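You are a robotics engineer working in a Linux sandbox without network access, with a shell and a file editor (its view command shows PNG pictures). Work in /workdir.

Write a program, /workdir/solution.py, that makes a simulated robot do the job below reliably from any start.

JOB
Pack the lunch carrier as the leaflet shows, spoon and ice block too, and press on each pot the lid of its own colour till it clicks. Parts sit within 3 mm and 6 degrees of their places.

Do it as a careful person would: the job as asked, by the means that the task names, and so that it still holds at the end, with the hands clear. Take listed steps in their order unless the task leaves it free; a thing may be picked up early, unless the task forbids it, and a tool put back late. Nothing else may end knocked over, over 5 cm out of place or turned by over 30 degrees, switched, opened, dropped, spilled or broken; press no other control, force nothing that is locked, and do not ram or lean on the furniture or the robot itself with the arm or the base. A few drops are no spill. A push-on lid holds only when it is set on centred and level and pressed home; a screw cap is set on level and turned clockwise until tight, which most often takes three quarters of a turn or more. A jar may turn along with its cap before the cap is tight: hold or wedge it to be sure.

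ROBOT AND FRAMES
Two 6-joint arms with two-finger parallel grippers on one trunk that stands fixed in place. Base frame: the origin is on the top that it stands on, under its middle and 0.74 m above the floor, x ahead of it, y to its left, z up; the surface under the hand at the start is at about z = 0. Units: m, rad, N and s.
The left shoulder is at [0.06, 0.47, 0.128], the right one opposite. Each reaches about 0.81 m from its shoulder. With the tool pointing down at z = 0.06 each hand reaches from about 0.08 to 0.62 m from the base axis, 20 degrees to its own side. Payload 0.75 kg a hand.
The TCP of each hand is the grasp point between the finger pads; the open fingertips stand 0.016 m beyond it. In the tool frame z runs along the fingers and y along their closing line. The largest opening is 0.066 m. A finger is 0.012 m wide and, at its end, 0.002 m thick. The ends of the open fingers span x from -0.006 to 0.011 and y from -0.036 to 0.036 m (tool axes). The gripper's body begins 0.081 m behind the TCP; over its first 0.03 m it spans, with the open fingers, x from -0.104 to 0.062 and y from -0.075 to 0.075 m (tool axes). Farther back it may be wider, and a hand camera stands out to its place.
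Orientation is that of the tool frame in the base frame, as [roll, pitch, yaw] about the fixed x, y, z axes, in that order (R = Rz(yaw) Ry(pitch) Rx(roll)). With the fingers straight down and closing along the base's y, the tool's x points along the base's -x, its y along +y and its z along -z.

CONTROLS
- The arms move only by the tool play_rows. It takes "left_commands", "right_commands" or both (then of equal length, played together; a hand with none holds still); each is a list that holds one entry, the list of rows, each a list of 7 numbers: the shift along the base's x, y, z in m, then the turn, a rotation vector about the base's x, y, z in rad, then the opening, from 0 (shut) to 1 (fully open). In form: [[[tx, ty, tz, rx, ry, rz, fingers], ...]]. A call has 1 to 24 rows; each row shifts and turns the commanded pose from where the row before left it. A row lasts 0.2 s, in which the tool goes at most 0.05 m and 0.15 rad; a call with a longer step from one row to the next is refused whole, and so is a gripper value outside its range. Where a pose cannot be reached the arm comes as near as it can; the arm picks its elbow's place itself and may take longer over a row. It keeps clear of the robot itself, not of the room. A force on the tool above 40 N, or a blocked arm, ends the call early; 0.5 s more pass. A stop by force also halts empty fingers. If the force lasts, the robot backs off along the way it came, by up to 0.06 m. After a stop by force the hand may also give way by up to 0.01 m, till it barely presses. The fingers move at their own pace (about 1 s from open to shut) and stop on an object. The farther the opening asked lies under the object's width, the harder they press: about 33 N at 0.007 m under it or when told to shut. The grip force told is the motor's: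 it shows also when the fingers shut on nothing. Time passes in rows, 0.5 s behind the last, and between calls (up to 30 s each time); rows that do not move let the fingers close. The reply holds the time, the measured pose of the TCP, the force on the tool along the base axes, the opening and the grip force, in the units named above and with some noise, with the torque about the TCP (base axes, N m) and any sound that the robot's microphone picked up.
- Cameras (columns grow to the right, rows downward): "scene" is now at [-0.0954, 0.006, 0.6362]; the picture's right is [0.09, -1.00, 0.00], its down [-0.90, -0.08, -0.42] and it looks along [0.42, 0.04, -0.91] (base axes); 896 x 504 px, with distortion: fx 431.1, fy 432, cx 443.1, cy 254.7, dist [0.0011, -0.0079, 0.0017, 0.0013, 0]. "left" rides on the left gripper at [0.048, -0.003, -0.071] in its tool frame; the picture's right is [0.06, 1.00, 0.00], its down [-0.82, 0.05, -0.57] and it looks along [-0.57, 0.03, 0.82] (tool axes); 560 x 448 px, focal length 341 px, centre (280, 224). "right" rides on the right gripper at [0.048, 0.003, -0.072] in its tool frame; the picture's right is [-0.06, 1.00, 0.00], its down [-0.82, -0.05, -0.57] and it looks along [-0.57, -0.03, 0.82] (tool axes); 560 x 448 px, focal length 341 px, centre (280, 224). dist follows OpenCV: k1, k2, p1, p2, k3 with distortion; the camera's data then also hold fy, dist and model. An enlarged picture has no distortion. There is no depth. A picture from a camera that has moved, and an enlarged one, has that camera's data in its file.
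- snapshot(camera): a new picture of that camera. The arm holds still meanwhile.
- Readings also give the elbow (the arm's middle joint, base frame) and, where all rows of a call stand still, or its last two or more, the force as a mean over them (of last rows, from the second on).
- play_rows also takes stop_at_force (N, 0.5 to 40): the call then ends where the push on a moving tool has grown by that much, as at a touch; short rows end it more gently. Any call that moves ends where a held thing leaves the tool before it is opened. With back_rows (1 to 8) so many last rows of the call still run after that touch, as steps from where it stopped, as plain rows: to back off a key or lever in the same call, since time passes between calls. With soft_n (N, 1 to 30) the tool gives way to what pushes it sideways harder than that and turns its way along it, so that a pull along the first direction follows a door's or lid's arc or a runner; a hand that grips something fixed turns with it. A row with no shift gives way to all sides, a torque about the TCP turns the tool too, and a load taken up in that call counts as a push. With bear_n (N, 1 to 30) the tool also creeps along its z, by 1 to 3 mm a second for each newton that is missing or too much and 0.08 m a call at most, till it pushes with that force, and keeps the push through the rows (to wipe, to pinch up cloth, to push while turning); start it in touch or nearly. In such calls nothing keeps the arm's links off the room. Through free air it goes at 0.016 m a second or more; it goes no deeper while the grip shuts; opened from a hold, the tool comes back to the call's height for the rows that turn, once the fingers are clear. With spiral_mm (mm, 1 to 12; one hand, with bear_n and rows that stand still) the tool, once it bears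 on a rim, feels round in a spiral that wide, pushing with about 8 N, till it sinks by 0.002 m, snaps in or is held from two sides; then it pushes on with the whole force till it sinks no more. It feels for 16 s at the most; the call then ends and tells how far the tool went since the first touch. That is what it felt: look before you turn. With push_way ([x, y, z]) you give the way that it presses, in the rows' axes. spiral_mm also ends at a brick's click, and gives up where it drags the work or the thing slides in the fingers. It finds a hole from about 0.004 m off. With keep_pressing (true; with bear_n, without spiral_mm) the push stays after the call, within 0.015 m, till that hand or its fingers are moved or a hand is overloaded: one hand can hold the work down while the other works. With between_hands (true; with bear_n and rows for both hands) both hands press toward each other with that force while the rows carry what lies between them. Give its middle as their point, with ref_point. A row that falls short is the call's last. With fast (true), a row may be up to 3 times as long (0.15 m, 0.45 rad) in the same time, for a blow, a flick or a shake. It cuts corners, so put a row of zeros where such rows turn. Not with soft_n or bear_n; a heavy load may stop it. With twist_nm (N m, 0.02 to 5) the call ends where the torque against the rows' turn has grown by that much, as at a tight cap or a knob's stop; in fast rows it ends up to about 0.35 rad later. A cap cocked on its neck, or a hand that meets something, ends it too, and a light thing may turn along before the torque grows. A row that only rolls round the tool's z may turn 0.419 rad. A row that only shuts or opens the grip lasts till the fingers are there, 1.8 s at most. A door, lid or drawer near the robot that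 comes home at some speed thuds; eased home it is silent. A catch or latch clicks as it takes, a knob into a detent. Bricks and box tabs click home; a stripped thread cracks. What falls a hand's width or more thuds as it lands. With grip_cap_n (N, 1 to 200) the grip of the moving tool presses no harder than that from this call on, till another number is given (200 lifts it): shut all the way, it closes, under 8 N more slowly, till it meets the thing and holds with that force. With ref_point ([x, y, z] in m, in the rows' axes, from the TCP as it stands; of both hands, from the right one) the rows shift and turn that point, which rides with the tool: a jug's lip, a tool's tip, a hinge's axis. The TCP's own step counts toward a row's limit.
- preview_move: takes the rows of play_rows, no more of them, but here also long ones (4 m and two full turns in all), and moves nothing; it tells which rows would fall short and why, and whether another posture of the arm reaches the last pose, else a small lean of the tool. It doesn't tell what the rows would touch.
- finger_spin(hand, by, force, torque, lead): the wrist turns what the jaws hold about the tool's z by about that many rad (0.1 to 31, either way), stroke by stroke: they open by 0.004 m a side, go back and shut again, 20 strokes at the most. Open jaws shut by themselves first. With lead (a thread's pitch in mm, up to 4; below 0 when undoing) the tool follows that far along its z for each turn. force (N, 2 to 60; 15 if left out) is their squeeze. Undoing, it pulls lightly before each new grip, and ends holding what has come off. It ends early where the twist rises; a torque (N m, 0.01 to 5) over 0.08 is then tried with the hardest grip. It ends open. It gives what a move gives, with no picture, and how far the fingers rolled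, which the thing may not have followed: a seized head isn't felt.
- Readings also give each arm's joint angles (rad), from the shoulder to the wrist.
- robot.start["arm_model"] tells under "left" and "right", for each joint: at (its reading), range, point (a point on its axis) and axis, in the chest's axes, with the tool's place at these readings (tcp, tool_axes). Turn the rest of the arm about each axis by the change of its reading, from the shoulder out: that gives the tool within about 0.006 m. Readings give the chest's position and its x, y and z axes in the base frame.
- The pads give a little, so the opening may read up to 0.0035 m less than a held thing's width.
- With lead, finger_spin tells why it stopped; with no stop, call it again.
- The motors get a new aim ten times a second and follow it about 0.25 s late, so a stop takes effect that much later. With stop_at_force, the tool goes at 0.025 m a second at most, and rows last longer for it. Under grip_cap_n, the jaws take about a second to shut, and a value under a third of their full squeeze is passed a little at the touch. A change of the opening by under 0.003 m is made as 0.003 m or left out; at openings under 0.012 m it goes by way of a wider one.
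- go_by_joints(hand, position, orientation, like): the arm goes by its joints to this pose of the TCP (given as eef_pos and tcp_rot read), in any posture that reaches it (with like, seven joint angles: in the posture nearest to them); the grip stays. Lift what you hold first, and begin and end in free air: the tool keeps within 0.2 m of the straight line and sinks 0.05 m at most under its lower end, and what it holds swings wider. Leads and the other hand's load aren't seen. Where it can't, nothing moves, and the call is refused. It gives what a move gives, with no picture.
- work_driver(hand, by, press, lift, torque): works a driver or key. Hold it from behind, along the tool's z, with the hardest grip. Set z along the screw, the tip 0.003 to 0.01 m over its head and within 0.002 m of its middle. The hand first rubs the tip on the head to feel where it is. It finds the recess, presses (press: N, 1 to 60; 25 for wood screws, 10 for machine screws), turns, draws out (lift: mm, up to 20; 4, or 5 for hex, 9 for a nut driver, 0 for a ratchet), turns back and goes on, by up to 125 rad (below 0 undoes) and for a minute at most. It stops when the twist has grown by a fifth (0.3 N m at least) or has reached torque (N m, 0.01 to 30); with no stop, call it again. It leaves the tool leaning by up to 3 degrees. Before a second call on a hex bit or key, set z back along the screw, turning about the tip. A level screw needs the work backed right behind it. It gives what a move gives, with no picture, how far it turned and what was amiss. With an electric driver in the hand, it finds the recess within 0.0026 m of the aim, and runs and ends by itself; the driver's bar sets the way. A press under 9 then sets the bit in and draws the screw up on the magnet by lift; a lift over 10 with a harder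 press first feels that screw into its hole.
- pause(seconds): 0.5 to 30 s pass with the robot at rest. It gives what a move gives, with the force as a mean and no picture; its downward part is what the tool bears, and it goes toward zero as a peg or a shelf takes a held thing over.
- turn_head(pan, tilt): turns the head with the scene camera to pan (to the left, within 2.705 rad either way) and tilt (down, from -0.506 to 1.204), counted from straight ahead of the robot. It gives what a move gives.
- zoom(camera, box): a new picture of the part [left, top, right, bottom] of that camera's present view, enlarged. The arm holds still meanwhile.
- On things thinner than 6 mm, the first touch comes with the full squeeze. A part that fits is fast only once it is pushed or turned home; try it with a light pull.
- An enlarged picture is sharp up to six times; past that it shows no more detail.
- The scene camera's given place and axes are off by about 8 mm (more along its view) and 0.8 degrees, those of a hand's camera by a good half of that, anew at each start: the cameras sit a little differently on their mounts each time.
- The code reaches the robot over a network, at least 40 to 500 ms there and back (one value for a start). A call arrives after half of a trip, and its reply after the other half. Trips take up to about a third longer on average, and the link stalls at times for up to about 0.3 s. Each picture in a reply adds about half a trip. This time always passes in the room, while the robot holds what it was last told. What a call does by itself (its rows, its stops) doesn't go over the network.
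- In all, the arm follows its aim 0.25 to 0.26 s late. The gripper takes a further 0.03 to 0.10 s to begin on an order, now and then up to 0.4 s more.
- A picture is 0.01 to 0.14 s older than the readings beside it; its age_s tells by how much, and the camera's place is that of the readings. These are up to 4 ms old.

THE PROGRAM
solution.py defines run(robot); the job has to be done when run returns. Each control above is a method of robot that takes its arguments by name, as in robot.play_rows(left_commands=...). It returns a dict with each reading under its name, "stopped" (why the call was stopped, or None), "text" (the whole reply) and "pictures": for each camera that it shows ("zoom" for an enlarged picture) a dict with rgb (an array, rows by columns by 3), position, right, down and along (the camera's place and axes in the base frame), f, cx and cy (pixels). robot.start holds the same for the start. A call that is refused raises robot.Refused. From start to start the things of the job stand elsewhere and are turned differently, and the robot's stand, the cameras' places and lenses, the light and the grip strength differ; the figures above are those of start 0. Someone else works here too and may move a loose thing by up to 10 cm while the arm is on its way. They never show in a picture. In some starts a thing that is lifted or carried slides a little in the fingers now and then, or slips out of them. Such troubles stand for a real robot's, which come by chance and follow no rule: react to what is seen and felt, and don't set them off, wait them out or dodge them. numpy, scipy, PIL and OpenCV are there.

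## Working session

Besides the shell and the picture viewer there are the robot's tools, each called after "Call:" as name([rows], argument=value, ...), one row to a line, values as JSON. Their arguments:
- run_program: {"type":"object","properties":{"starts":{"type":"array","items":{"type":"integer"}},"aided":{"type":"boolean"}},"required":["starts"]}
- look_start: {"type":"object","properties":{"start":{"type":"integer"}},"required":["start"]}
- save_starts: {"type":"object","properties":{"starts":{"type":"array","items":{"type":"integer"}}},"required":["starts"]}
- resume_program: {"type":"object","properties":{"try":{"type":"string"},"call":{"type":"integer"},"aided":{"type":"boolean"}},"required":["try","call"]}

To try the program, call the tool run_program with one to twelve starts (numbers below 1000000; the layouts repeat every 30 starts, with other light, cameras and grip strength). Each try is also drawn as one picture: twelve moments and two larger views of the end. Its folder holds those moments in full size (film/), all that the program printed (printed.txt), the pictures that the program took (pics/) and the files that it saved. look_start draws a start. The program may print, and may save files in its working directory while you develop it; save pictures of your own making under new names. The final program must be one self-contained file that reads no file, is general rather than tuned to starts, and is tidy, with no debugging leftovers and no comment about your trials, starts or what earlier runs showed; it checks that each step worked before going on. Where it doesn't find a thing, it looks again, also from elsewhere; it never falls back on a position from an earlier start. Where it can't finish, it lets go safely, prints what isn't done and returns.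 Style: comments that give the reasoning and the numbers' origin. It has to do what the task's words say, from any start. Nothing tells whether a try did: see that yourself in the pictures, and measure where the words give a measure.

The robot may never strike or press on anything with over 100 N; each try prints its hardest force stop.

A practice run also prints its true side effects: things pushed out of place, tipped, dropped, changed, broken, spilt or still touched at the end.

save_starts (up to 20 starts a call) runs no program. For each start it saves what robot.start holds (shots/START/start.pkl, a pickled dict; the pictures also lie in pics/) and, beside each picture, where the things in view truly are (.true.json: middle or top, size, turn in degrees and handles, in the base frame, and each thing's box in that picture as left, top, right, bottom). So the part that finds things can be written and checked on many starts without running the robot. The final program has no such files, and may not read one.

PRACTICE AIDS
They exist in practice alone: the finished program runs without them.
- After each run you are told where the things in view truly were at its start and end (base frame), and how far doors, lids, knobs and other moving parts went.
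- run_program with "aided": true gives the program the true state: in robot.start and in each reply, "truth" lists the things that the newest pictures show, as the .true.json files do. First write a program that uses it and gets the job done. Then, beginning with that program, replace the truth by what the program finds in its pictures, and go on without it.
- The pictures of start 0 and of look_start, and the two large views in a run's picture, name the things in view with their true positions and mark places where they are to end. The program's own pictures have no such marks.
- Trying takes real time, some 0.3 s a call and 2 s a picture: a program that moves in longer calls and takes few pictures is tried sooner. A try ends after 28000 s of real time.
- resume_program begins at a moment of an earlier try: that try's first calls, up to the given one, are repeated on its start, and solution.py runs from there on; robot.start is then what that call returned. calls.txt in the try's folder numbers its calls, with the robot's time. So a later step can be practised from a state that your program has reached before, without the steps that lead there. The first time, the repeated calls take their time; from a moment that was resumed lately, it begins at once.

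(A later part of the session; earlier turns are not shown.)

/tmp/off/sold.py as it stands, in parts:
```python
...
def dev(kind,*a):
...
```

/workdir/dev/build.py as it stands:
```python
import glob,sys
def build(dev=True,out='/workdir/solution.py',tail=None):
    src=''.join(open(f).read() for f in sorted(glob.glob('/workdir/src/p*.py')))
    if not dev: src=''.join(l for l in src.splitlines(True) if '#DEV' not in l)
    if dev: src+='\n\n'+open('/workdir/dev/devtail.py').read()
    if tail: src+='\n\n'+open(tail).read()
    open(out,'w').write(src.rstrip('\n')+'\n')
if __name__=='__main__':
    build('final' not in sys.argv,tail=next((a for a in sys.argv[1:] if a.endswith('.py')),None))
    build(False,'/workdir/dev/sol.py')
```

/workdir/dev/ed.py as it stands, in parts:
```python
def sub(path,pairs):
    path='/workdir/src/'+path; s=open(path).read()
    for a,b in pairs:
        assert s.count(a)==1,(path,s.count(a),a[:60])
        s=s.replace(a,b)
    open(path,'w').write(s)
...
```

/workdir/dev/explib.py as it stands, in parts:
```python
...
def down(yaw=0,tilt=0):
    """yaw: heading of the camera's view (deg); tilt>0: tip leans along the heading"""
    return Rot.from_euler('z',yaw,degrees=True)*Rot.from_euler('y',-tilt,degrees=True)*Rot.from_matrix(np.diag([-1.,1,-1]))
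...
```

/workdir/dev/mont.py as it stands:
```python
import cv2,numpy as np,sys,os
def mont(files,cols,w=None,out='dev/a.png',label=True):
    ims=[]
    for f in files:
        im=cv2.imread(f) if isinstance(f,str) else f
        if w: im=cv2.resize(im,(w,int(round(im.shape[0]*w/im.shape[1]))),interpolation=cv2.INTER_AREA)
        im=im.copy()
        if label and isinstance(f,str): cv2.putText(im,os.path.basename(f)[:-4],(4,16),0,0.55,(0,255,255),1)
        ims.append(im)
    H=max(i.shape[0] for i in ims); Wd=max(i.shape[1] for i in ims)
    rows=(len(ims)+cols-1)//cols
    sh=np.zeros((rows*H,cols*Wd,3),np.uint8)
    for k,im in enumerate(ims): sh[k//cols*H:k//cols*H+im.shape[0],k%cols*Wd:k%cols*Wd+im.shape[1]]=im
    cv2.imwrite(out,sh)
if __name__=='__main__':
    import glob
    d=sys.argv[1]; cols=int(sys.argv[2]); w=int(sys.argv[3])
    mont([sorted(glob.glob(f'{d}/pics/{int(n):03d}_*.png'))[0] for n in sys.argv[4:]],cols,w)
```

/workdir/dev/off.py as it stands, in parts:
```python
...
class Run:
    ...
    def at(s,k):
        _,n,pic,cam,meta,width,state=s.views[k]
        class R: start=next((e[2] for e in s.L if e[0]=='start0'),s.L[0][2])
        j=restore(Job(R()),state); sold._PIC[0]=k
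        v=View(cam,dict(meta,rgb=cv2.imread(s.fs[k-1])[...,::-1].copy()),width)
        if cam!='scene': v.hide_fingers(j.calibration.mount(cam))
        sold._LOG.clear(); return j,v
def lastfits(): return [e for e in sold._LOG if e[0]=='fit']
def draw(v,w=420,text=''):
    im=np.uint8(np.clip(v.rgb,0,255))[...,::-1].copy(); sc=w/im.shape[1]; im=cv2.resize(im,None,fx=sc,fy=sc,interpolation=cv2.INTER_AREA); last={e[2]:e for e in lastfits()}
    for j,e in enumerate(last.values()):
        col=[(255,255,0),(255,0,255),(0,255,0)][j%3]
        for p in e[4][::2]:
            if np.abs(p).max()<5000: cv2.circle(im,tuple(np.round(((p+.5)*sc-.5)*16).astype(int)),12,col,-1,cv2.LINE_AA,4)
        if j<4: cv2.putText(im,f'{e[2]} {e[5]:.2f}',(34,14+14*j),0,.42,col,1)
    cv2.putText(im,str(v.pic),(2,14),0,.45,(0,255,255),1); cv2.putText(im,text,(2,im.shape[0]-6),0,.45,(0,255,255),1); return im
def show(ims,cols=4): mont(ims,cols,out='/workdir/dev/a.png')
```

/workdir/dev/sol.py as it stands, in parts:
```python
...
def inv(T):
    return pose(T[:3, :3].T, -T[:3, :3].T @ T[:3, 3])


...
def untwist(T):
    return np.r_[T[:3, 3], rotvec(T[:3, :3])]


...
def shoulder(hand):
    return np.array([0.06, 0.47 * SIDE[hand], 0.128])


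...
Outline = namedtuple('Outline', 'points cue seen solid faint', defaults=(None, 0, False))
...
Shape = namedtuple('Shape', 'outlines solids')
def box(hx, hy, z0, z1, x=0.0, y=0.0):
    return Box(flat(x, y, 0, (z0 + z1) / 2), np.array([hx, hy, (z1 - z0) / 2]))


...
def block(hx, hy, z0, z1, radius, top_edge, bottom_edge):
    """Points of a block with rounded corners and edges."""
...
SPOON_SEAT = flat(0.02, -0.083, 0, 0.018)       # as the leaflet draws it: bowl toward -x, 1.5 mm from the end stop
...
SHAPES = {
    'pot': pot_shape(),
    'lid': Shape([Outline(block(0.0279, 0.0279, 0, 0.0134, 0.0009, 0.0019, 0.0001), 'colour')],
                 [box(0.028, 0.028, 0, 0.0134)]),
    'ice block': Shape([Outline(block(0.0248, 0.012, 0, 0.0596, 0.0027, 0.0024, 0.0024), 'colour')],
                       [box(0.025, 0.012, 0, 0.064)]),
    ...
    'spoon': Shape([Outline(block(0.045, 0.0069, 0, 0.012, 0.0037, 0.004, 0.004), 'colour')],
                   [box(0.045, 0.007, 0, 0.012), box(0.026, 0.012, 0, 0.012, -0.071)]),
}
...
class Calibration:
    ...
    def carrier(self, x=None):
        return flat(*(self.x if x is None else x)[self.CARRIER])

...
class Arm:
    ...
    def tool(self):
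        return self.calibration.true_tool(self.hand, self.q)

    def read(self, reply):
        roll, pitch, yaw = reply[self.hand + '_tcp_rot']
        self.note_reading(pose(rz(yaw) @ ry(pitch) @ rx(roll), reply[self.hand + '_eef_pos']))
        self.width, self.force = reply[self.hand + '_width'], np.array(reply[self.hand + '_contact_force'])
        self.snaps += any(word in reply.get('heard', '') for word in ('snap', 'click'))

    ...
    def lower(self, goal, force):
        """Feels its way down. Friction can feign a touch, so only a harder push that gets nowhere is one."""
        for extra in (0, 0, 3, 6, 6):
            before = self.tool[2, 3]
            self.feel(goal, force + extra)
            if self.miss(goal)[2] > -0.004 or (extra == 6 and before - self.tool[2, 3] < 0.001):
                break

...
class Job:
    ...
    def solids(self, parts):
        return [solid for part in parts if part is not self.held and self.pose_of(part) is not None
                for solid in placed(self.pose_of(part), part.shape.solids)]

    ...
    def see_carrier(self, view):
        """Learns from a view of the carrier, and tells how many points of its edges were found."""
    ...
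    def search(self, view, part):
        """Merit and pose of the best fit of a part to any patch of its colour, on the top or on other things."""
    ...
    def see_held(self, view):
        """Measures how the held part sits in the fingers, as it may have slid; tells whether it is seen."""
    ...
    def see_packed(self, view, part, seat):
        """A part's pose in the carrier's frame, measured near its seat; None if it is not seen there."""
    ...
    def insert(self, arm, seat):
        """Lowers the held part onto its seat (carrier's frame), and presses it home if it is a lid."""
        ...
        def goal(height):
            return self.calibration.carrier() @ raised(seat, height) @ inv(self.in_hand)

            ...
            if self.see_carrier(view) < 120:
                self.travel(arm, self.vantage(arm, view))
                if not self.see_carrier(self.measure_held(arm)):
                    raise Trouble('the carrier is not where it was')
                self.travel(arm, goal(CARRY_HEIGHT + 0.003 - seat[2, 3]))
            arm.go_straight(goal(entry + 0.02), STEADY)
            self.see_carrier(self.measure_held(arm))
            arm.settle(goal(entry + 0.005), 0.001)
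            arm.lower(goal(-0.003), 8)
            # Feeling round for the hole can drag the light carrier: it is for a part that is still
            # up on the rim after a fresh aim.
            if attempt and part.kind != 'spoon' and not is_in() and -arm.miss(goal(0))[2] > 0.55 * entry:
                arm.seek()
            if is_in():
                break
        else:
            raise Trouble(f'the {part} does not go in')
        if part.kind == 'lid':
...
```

View /workdir/dev/a.png

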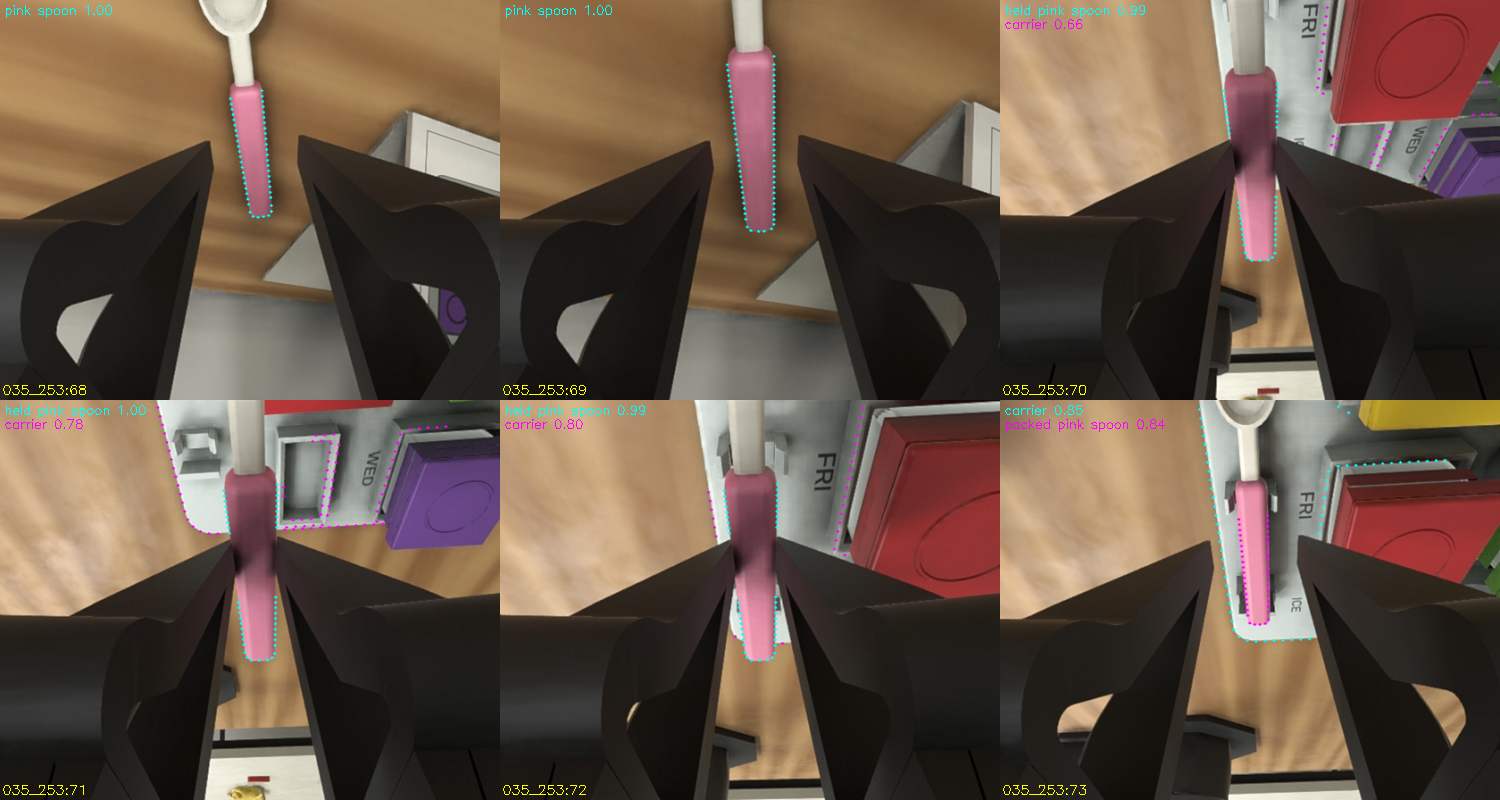

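```bash
cd /workdir/dev; cat > t_sp6.py <<'E'
from off import *
import glob,re
rows=[]
for d in sorted(sum([glob.glob('/workdir/runs/%s_*'%p) for p in ['03[25]']],[])):
    r=Run(os.path.basename(d)); txt=open(d+'/dev.txt').read().splitlines()
    hover=down=None; held=None
    for l in txt:
        if '] hover' in l: hover=np.array(re.findall(r'-?\d+\.\d*',l.split('hover')[1]),float)
        if '] down' in l: down=np.array(re.findall(r'-?\d+\.\d*',l.split('down')[1]),float)
        if 'fit held pink' in l: held=int(re.search(r'pic(\d+)',l)[1])
        if '] packed pink spoon [' in l and held:
            res=np.array(re.findall(r'-?\d+\.\d*',l.split('spoon')[1]),float)
            if held>len(r.fs): continue
            j,v=r.at(held); C=j.calibration.carrier(); arm=j.arms[j.grasp.hand]; ax=C[:3,0]
            rad=arm.tool[:3,3]-shoulder(arm.hand); rad[2]=0; R=np.linalg.norm(rad); rad/=R
            print(d[-12:],arm.hand[0],'toolx.ax %+.2f rad.ax %+.2f R %.2f'%(arm.tool[:3,0]@ax,rad@ax,R),'hover x %+.1f z %+.1f'%(-hover[:3]@ax,-hover[2]),'down x %+.1f rad %+.1f z %+.1f F %4.1f'%(-down[:3]@ax,-down[:3]@rad,-down[2],down[8]),'res x %+.1f y %+.1f'%(res[0],res[1]),'rest %+.1f'%(res[0]+down[:3]@ax), 'inhand',(j.in_hand[:3,3]*1e3).round(1))
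            held=None
E
python t_sp6.py; awk '/MOVE pink spoon/{p=1} p{print} /TROUBLE the pink spoon does not sit/{if(p)exit}' ../runs/035_start248/dev.txt | tail -14 | cut -c1-150
```

```text
032_start243 r toolx.ax +0.99 rad.ax -0.91 R 0.38 hover x -0.6 z -1.2 down x -3.2 rad +3.1 z +1.8 F 12.0 res x -5.4 y +1.3 rest -2.2 inhand [ 1.9 -0.1 20.7]
032_start243 r toolx.ax -1.00 rad.ax -0.91 R 0.38 hover x +0.1 z +2.1 down x -0.9 rad +0.7 z +1.2 F  0.8 res x +1.1 y +1.3 rest +2.0 inhand [ 4.3 -0.1 20.2]
035_start246 r toolx.ax +0.92 rad.ax +0.91 R 0.60 hover x +0.1 z -0.6 down x +0.7 rad +0.3 z -0.2 F  3.9 res x -0.3 y +0.5 rest -1.0 inhand [13.5 -0.  26.7]
035_start247 l toolx.ax +0.99 rad.ax -0.90 R 0.56 hover x +0.5 z +1.8 down x +0.2 rad -0.1 z +0.4 F  6.1 res x +0.5 y -0.3 rest +0.3 inhand [ 4.7 -0.1 21.3]
035_start248 r toolx.ax +1.00 rad.ax -0.92 R 0.51 hover x -0.1 z +1.4 down x -2.2 rad +2.4 z +0.8 F  6.8 res x -3.1 y +0.9 rest -0.9 inhand [ 2.4 -0.  20.2]
035_start248 l toolx.ax -1.00 rad.ax +0.93 R 0.51 hover x +0.0 z +3.2 down x -0.2 rad +0.2 z +0.2 F -0.3 res x -1.3 y +1.0 rest -1.1 inhand [-0.9 -0.  22. ]
035_start249 r toolx.ax -0.99 rad.ax -0.98 R 0.42 hover x -0.3 z +3.0 down x -0.1 rad +0.1 z -1.5 F  9.2 res x -0.4 y +0.0 rest -0.3 inhand [ 1.8 -0.2 19.5]
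035_start250 r toolx.ax +1.00 rad.ax -1.00 R 0.36 hover x -0.6 z +2.4 down x -0.2 rad +0.2 z +0.8 F  0.7 res x -0.6 y +0.5 rest -0.4 inhand [ 4.1 -0.  19.2]
035_start251 r toolx.ax +1.00 rad.ax -0.94 R 0.50 hover x -0.5 z -3.0 down x -1.7 rad +1.8 z +0.9 F 11.8 res x -2.9 y +1.4 rest -1.2 inhand [ 3.9  0.1 20.5]
035_start251 l toolx.ax -1.00 rad.ax +0.90 R 0.52 hover x -0.3 z +1.4 down x +1.4 rad +1.4 z +0.9 F  2.6 res x +1.6 y +0.7 rest +0.2 inhand [-2.8 -0.  21.5]
035_start252 l toolx.ax +1.00 rad.ax -0.75 R 0.52 hover x +0.3 z +2.6 down x +0.0 rad +0.5 z +0.8 F  6.4 res x -1.0 y -0.7 rest -1.0 inhand [ 2.1 -0.2 19.3]
035_start253 r toolx.ax -0.97 rad.ax -0.96 R 0.41 hover x +0.7 z +2.2 down x -1.0 rad +1.1 z +2.8 F -0.8 res x +10.8 y +1.1 rest +11.8 inhand [-10.2  -0.1  25.3]
035_start253 r toolx.ax +1.00 rad.ax -0.95 R 0.39 hover x +0.5 z -0.3 down x -1.3 rad +1.4 z +1.2 F 16.3 res x -3.3 y +0.8 rest -2.0 inhand [ 1.4  0.  19.6]
035_start253 r toolx.ax -0.99 rad.ax -0.95 R 0.39 hover x +0.4 z +0.4 down x -2.0 rad +2.1 z +1.0 F 10.2 res x -0.1 y +1.1 rest +1.9 inhand [ 2.5 -0.1 21.1]
035_start254 r toolx.ax +1.00 rad.ax -0.94 R 0.48 hover x +0.4 z +2.6 down x +0.4 rad -0.3 z +0.2 F -0.8 res x -0.1 y +0.5 rest -0.5 inhand [ 2.   0.  21.8]
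035_start255 r toolx.ax +1.00 rad.ax -1.00 R 0.52 hover x +0.5 z -2.4 down x -1.3 rad +1.2 z +1.1 F 17.3 res x -1.9 y -0.5 rest -0.6 inhand [ 4.5  0.1 17.9]
035_start255 l toolx.ax -0.99 rad.ax +0.99 R 0.43 hover x +0.2 z +2.2 down x -0.2 rad -0.1 z +0.8 F  8.8 res x +0.0 y -0.2 rest +0.2 inhand [ 2.3 -0.1 19.9]
035_start256 r toolx.ax +1.00 rad.ax -0.95 R 0.51 hover x +0.4 z +1.1 down x -1.8 rad +1.8 z +1.5 F  7.4 res x -1.5 y +0.5 rest +0.3 inhand [ 5.   0.1 17.3]
035_start257 r toolx.ax +1.00 rad.ax -0.43 R 0.53 hover x +0.6 z +1.3 down x -1.6 rad +1.7 z +1.4 F 13.5 res x -3.1 y -0.0 rest -1.5 inhand [ 4.7  0.1 20.5]
035_start257 l toolx.ax -0.97 rad.ax -0.01 R 0.43 hover x +0.0 z +1.1 down x +0.2 rad +0.6 z +0.9 F  1.0 res x +1.4 y +1.2 rest +1.2 inhand [ 1.9 -0.1 18.8]
[297]   mv r n1 dq [ 1  3 -1  0 -3  2] miss [-0.1  0.5 -1.4] [ 0  0 -1] F [-0.1  1.2  1.4] 
[298]   mv r n1 dq [ 1 -2  0  0  2  2] miss [-0.4 -0.1  1. ] [ 0  0 -1] F [-0.2  0.7  0.6] 
[298] hover [-0.4 -0.1 -1.4  0.1  0.1 -1.4]
[299]   TEXT stopped in row 5 (right hand): the force on the tool changed by as much as was asked
[299]   mv r n4 dq [  0   0  15   0 -15  -5] miss [-0.7 -1.2 -4.1] [0 0 6] F [-1.8 -3.8 -0.6] STOP
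[300]   TEXT stopped in row 2 (right hand): the force on the tool changed by as much as was asked
[300]   mv r n1 dq [ 0  6  8  1 -7 -4] miss [-0.7 -1.4 -5.6] [-7  3  4] F [-2.9 -6.7 -0.5] STOP
[301]   mv r n2 dq [ 0  3  8  1 -1 -4] miss [-0.9 -2.2 -3.8] [-9  4  4] F [-0.8 -1.6  6.8] 
[301] down [-0.9 -2.2 -0.8 -8.9  4.3  3.6] [-0.8 -1.6  6.8]
[303]   mv r n7 dq [  3 -15   5  -2  -3   3] miss [-1.1  0.1  6. ] [11 -6  0] F [ 2.9  7.7 -1. ] 
[304]   fit carrier pic75 0.83 n157 d [ 0.1  0.  -0.1] [-1  0 -1]
[304]   fit packed pink spoon pic75 0.90 n82 d [-3.1  0.9  0.1] [ 0  0 -6]
[304] packed pink spoon [-3.1  0.9  0.1 -0.  -0.1 -6. ]
[304] TROUBLE the pink spoon does not sit in its place
```

```bash
cd /workdir/dev; cat > t_sp7.py <<'E'
from off import *
import glob,re
old=SHAPES['spoon']
fine=Shape(old.outlines,[old.solids[0],box(0.010,0.004,0.004,0.009,-0.055),box(0.016,0.012,0,0.012,-0.081)])
ims=[]
for d in sorted(sum([glob.glob('/workdir/runs/%s_*'%p) for p in ['035']],[])):
    r=Run(os.path.basename(d)); txt=open(d+'/dev.txt').read().splitlines()
    held=None
    for l in txt:
        if '] down' in l: down=np.array(re.findall(r'-?\d+\.\d*',l.split('down')[1]),float)
        if 'fit held pink' in l: held=int(re.search(r'pic(\d+)',l)[1])
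        if 'fit packed pink' in l: pk=int(re.search(r'pic(\d+)',l)[1])
        if '] packed pink spoon [' in l and held:
            out=[]
            for sh in (old,fine):
                j,v=r.at(held); C=j.calibration.carrier(); arm=j.arms[j.grasp.hand]; ax=C[:3,0]; j.held.shape=sh
                for _ in range(3): j.see_held(v)
                x=(arm.tool@j.in_hand)[:3,3]@ax*1e3; n=lastfits()[-1][6]
                if sh is fine: ims.append(draw(v,370))
                sg=arm.tool[:3,0]@ax
                j,v=r.at(pk); sp=j.parts[10]; sp.shape=sh; j.see_carrier(v); e=untwist(inv(SPOON_SEAT)@j.see_packed(v,sp,SPOON_SEAT))[0]*1e3
                out.append((x,n,e))
            print(d[-12:],'sign %+.0f'%sg,'n',out[0][1],out[1][1],'inhand change %+.1f'%(out[1][0]-out[0][0]),'packed %+.1f %+.1f'%(out[0][2],out[1][2]),'rest %+.1f'%(out[0][2]+down[:3]@ax))
            held=None
show(ims[:8],4)
E
python t_sp7.py
```

```text
035_start246 sign +1 n 145 145 inhand change +0.0 packed -0.3 -0.3 rest -1.0
035_start247 sign +1 n 145 145 inhand change +0.0 packed +0.5 +0.5 rest +0.3
035_start248 sign +1 n 155 155 inhand change +0.0 packed -3.0 -3.0 rest -0.8
035_start248 sign -1 n 165 165 inhand change +0.0 packed -1.3 -1.1 rest -1.1
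035_start249 sign -1 n 154 154 inhand change +0.0 packed -0.4 +0.2 rest -0.3
035_start250 sign +1 n 159 159 inhand change +0.0 packed -0.6 -0.6 rest -0.4
035_start251 sign +1 n 144 144 inhand change +0.0 packed -2.9 -2.9 rest -1.2
035_start251 sign -1 n 145 161 inhand change -0.2 packed +1.6 +1.7 rest +0.2
035_start252 sign +1 n 141 141 inhand change +0.0 packed -1.0 -1.0 rest -1.0
035_start253 sign -1 n 87 97 inhand change +1.0 packed +10.8 +11.1 rest +11.8
035_start253 sign +1 n 145 145 inhand change +0.0 packed -3.3 -3.3 rest -2.0
035_start253 sign -1 n 155 155 inhand change +0.0 packed -0.1 +0.1 rest +1.8
035_start254 sign +1 n 142 142 inhand change +0.0 packed -0.1 -0.1 rest -0.5
035_start255 sign +1 n 148 148 inhand change +0.0 packed -2.3 -2.3 rest -1.0
035_start255 sign -1 n 140 155 inhand change -0.3 packed +0.0 +0.1 rest +0.2
035_start256 sign +1 n 144 144 inhand change +0.0 packed -1.5 -1.5 rest +0.3
035_start257 sign +1 n 144 144 inhand change +0.0 packed -3.1 -3.1 rest -1.5
035_start257 sign -1 n 176 176 inhand change +0.0 packed +1.1 +1.2 rest +0.9
```

View /workdir/dev/a.png

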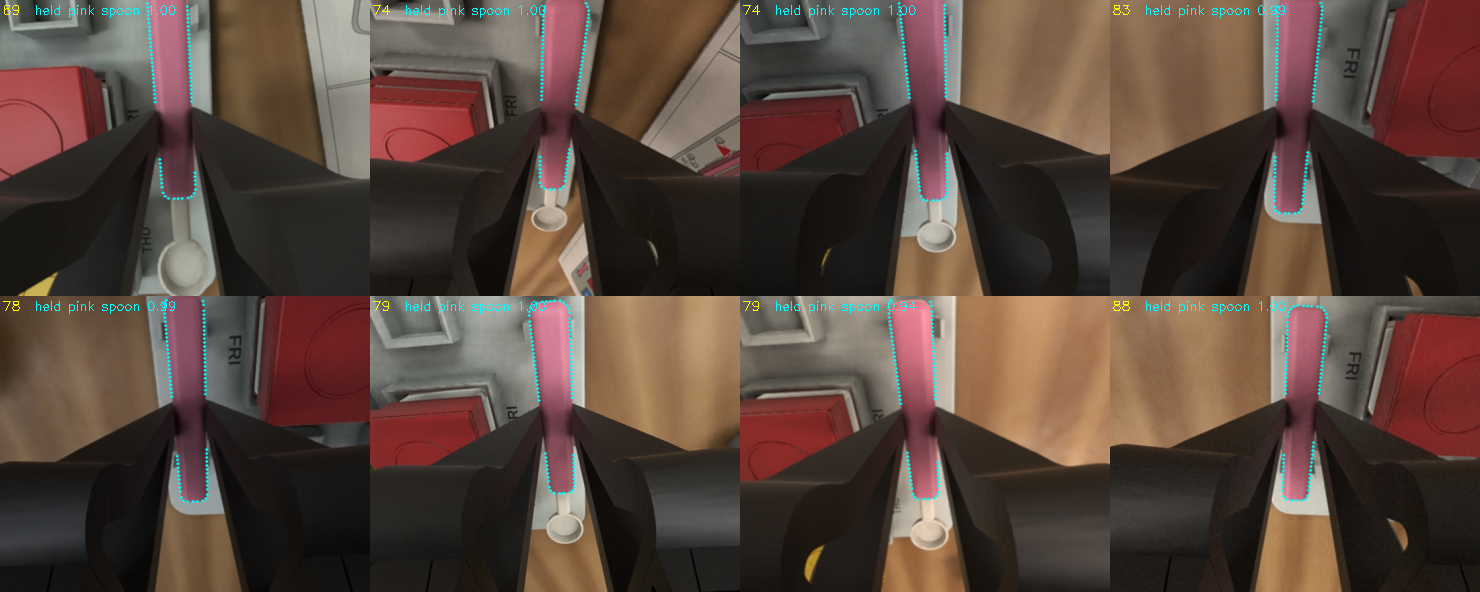

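```bash
cd /workdir/dev; cat > t_sp8.py <<'E'
from off import *
import glob,re,collections
old=SHAPES['spoon']
def mk(w,h=0.012,e=0.004): return Shape([Outline(block(0.045,w,0,h,0.0037,e,e),'colour')],[old.solids[0],box(0.010,0.0045,0.003,0.009,-0.055),box(0.016,0.012,0,0.012,-0.081)])
S={'69':mk(.0069),'70':mk(.0070),'71':mk(.0071)}
res=collections.defaultdict(list)
for d in sorted(sum([glob.glob('/workdir/runs/%s_*'%p) for p in ['031','035']],[])):
    r=Run(os.path.basename(d)); txt=open(d+'/dev.txt').read().splitlines()
    first=None; got=False
    for l in txt:
        if 'fit held pink' in l and not got:
            got=True; pic=int(re.search(r'pic(\d+)',l)[1])
            for k,sh in S.items():
                j,v=r.at(pic); j.held.shape=sh; T0=j.in_hand.copy()
                for _ in range(4): j.see_held(v)
                res[k].append(np.r_[(j.in_hand-T0)[[0,2],3]*1e3,lastfits()[-1][5]])
for k,A in res.items(): A=np.array(A); print(k,len(A),'median',np.median(A,0).round(2),'sd',A.std(0).round(2))
E
python t_sp8.py
```

```text
69 24 median [-0.78  0.65  1.  ] sd [0.93 0.99 0.02]
70 24 median [-1.19  1.29  1.  ] sd [0.91 0.99 0.03]
71 24 median [-1.73  2.03  1.  ] sd [1.28 1.17 0.02]
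```

```bash
cd /workdir; python - <<'E'
import sys; sys.path.insert(0,'/workdir/dev')
from ed import *
sub('p1_shapes.py',[
("[box(0.045, 0.007, 0, 0.012), box(0.026, 0.012, 0, 0.012, -0.071)]),",
 "[box(0.045, 0.007, 0, 0.012), box(0.01, 0.0045, 0.003, 0.009, -0.055),\n                    box(0.016, 0.012, 0, 0.012, -0.081)]),"),
])
sub('p7_job.py',[
("            arm.lower(goal(-0.003), 8)\n            # Feeling",
 "            # Pressed down, the soft arm skids outward. A well holds a part against that; the cradles do not.\n            arm.lower(goal(0 if part.kind == 'spoon' else -0.003), 8)\n            # Feeling"),
])
E
python dev/build.py; awk 'length>120' dev/sol.py
```

```text
(no output)
```

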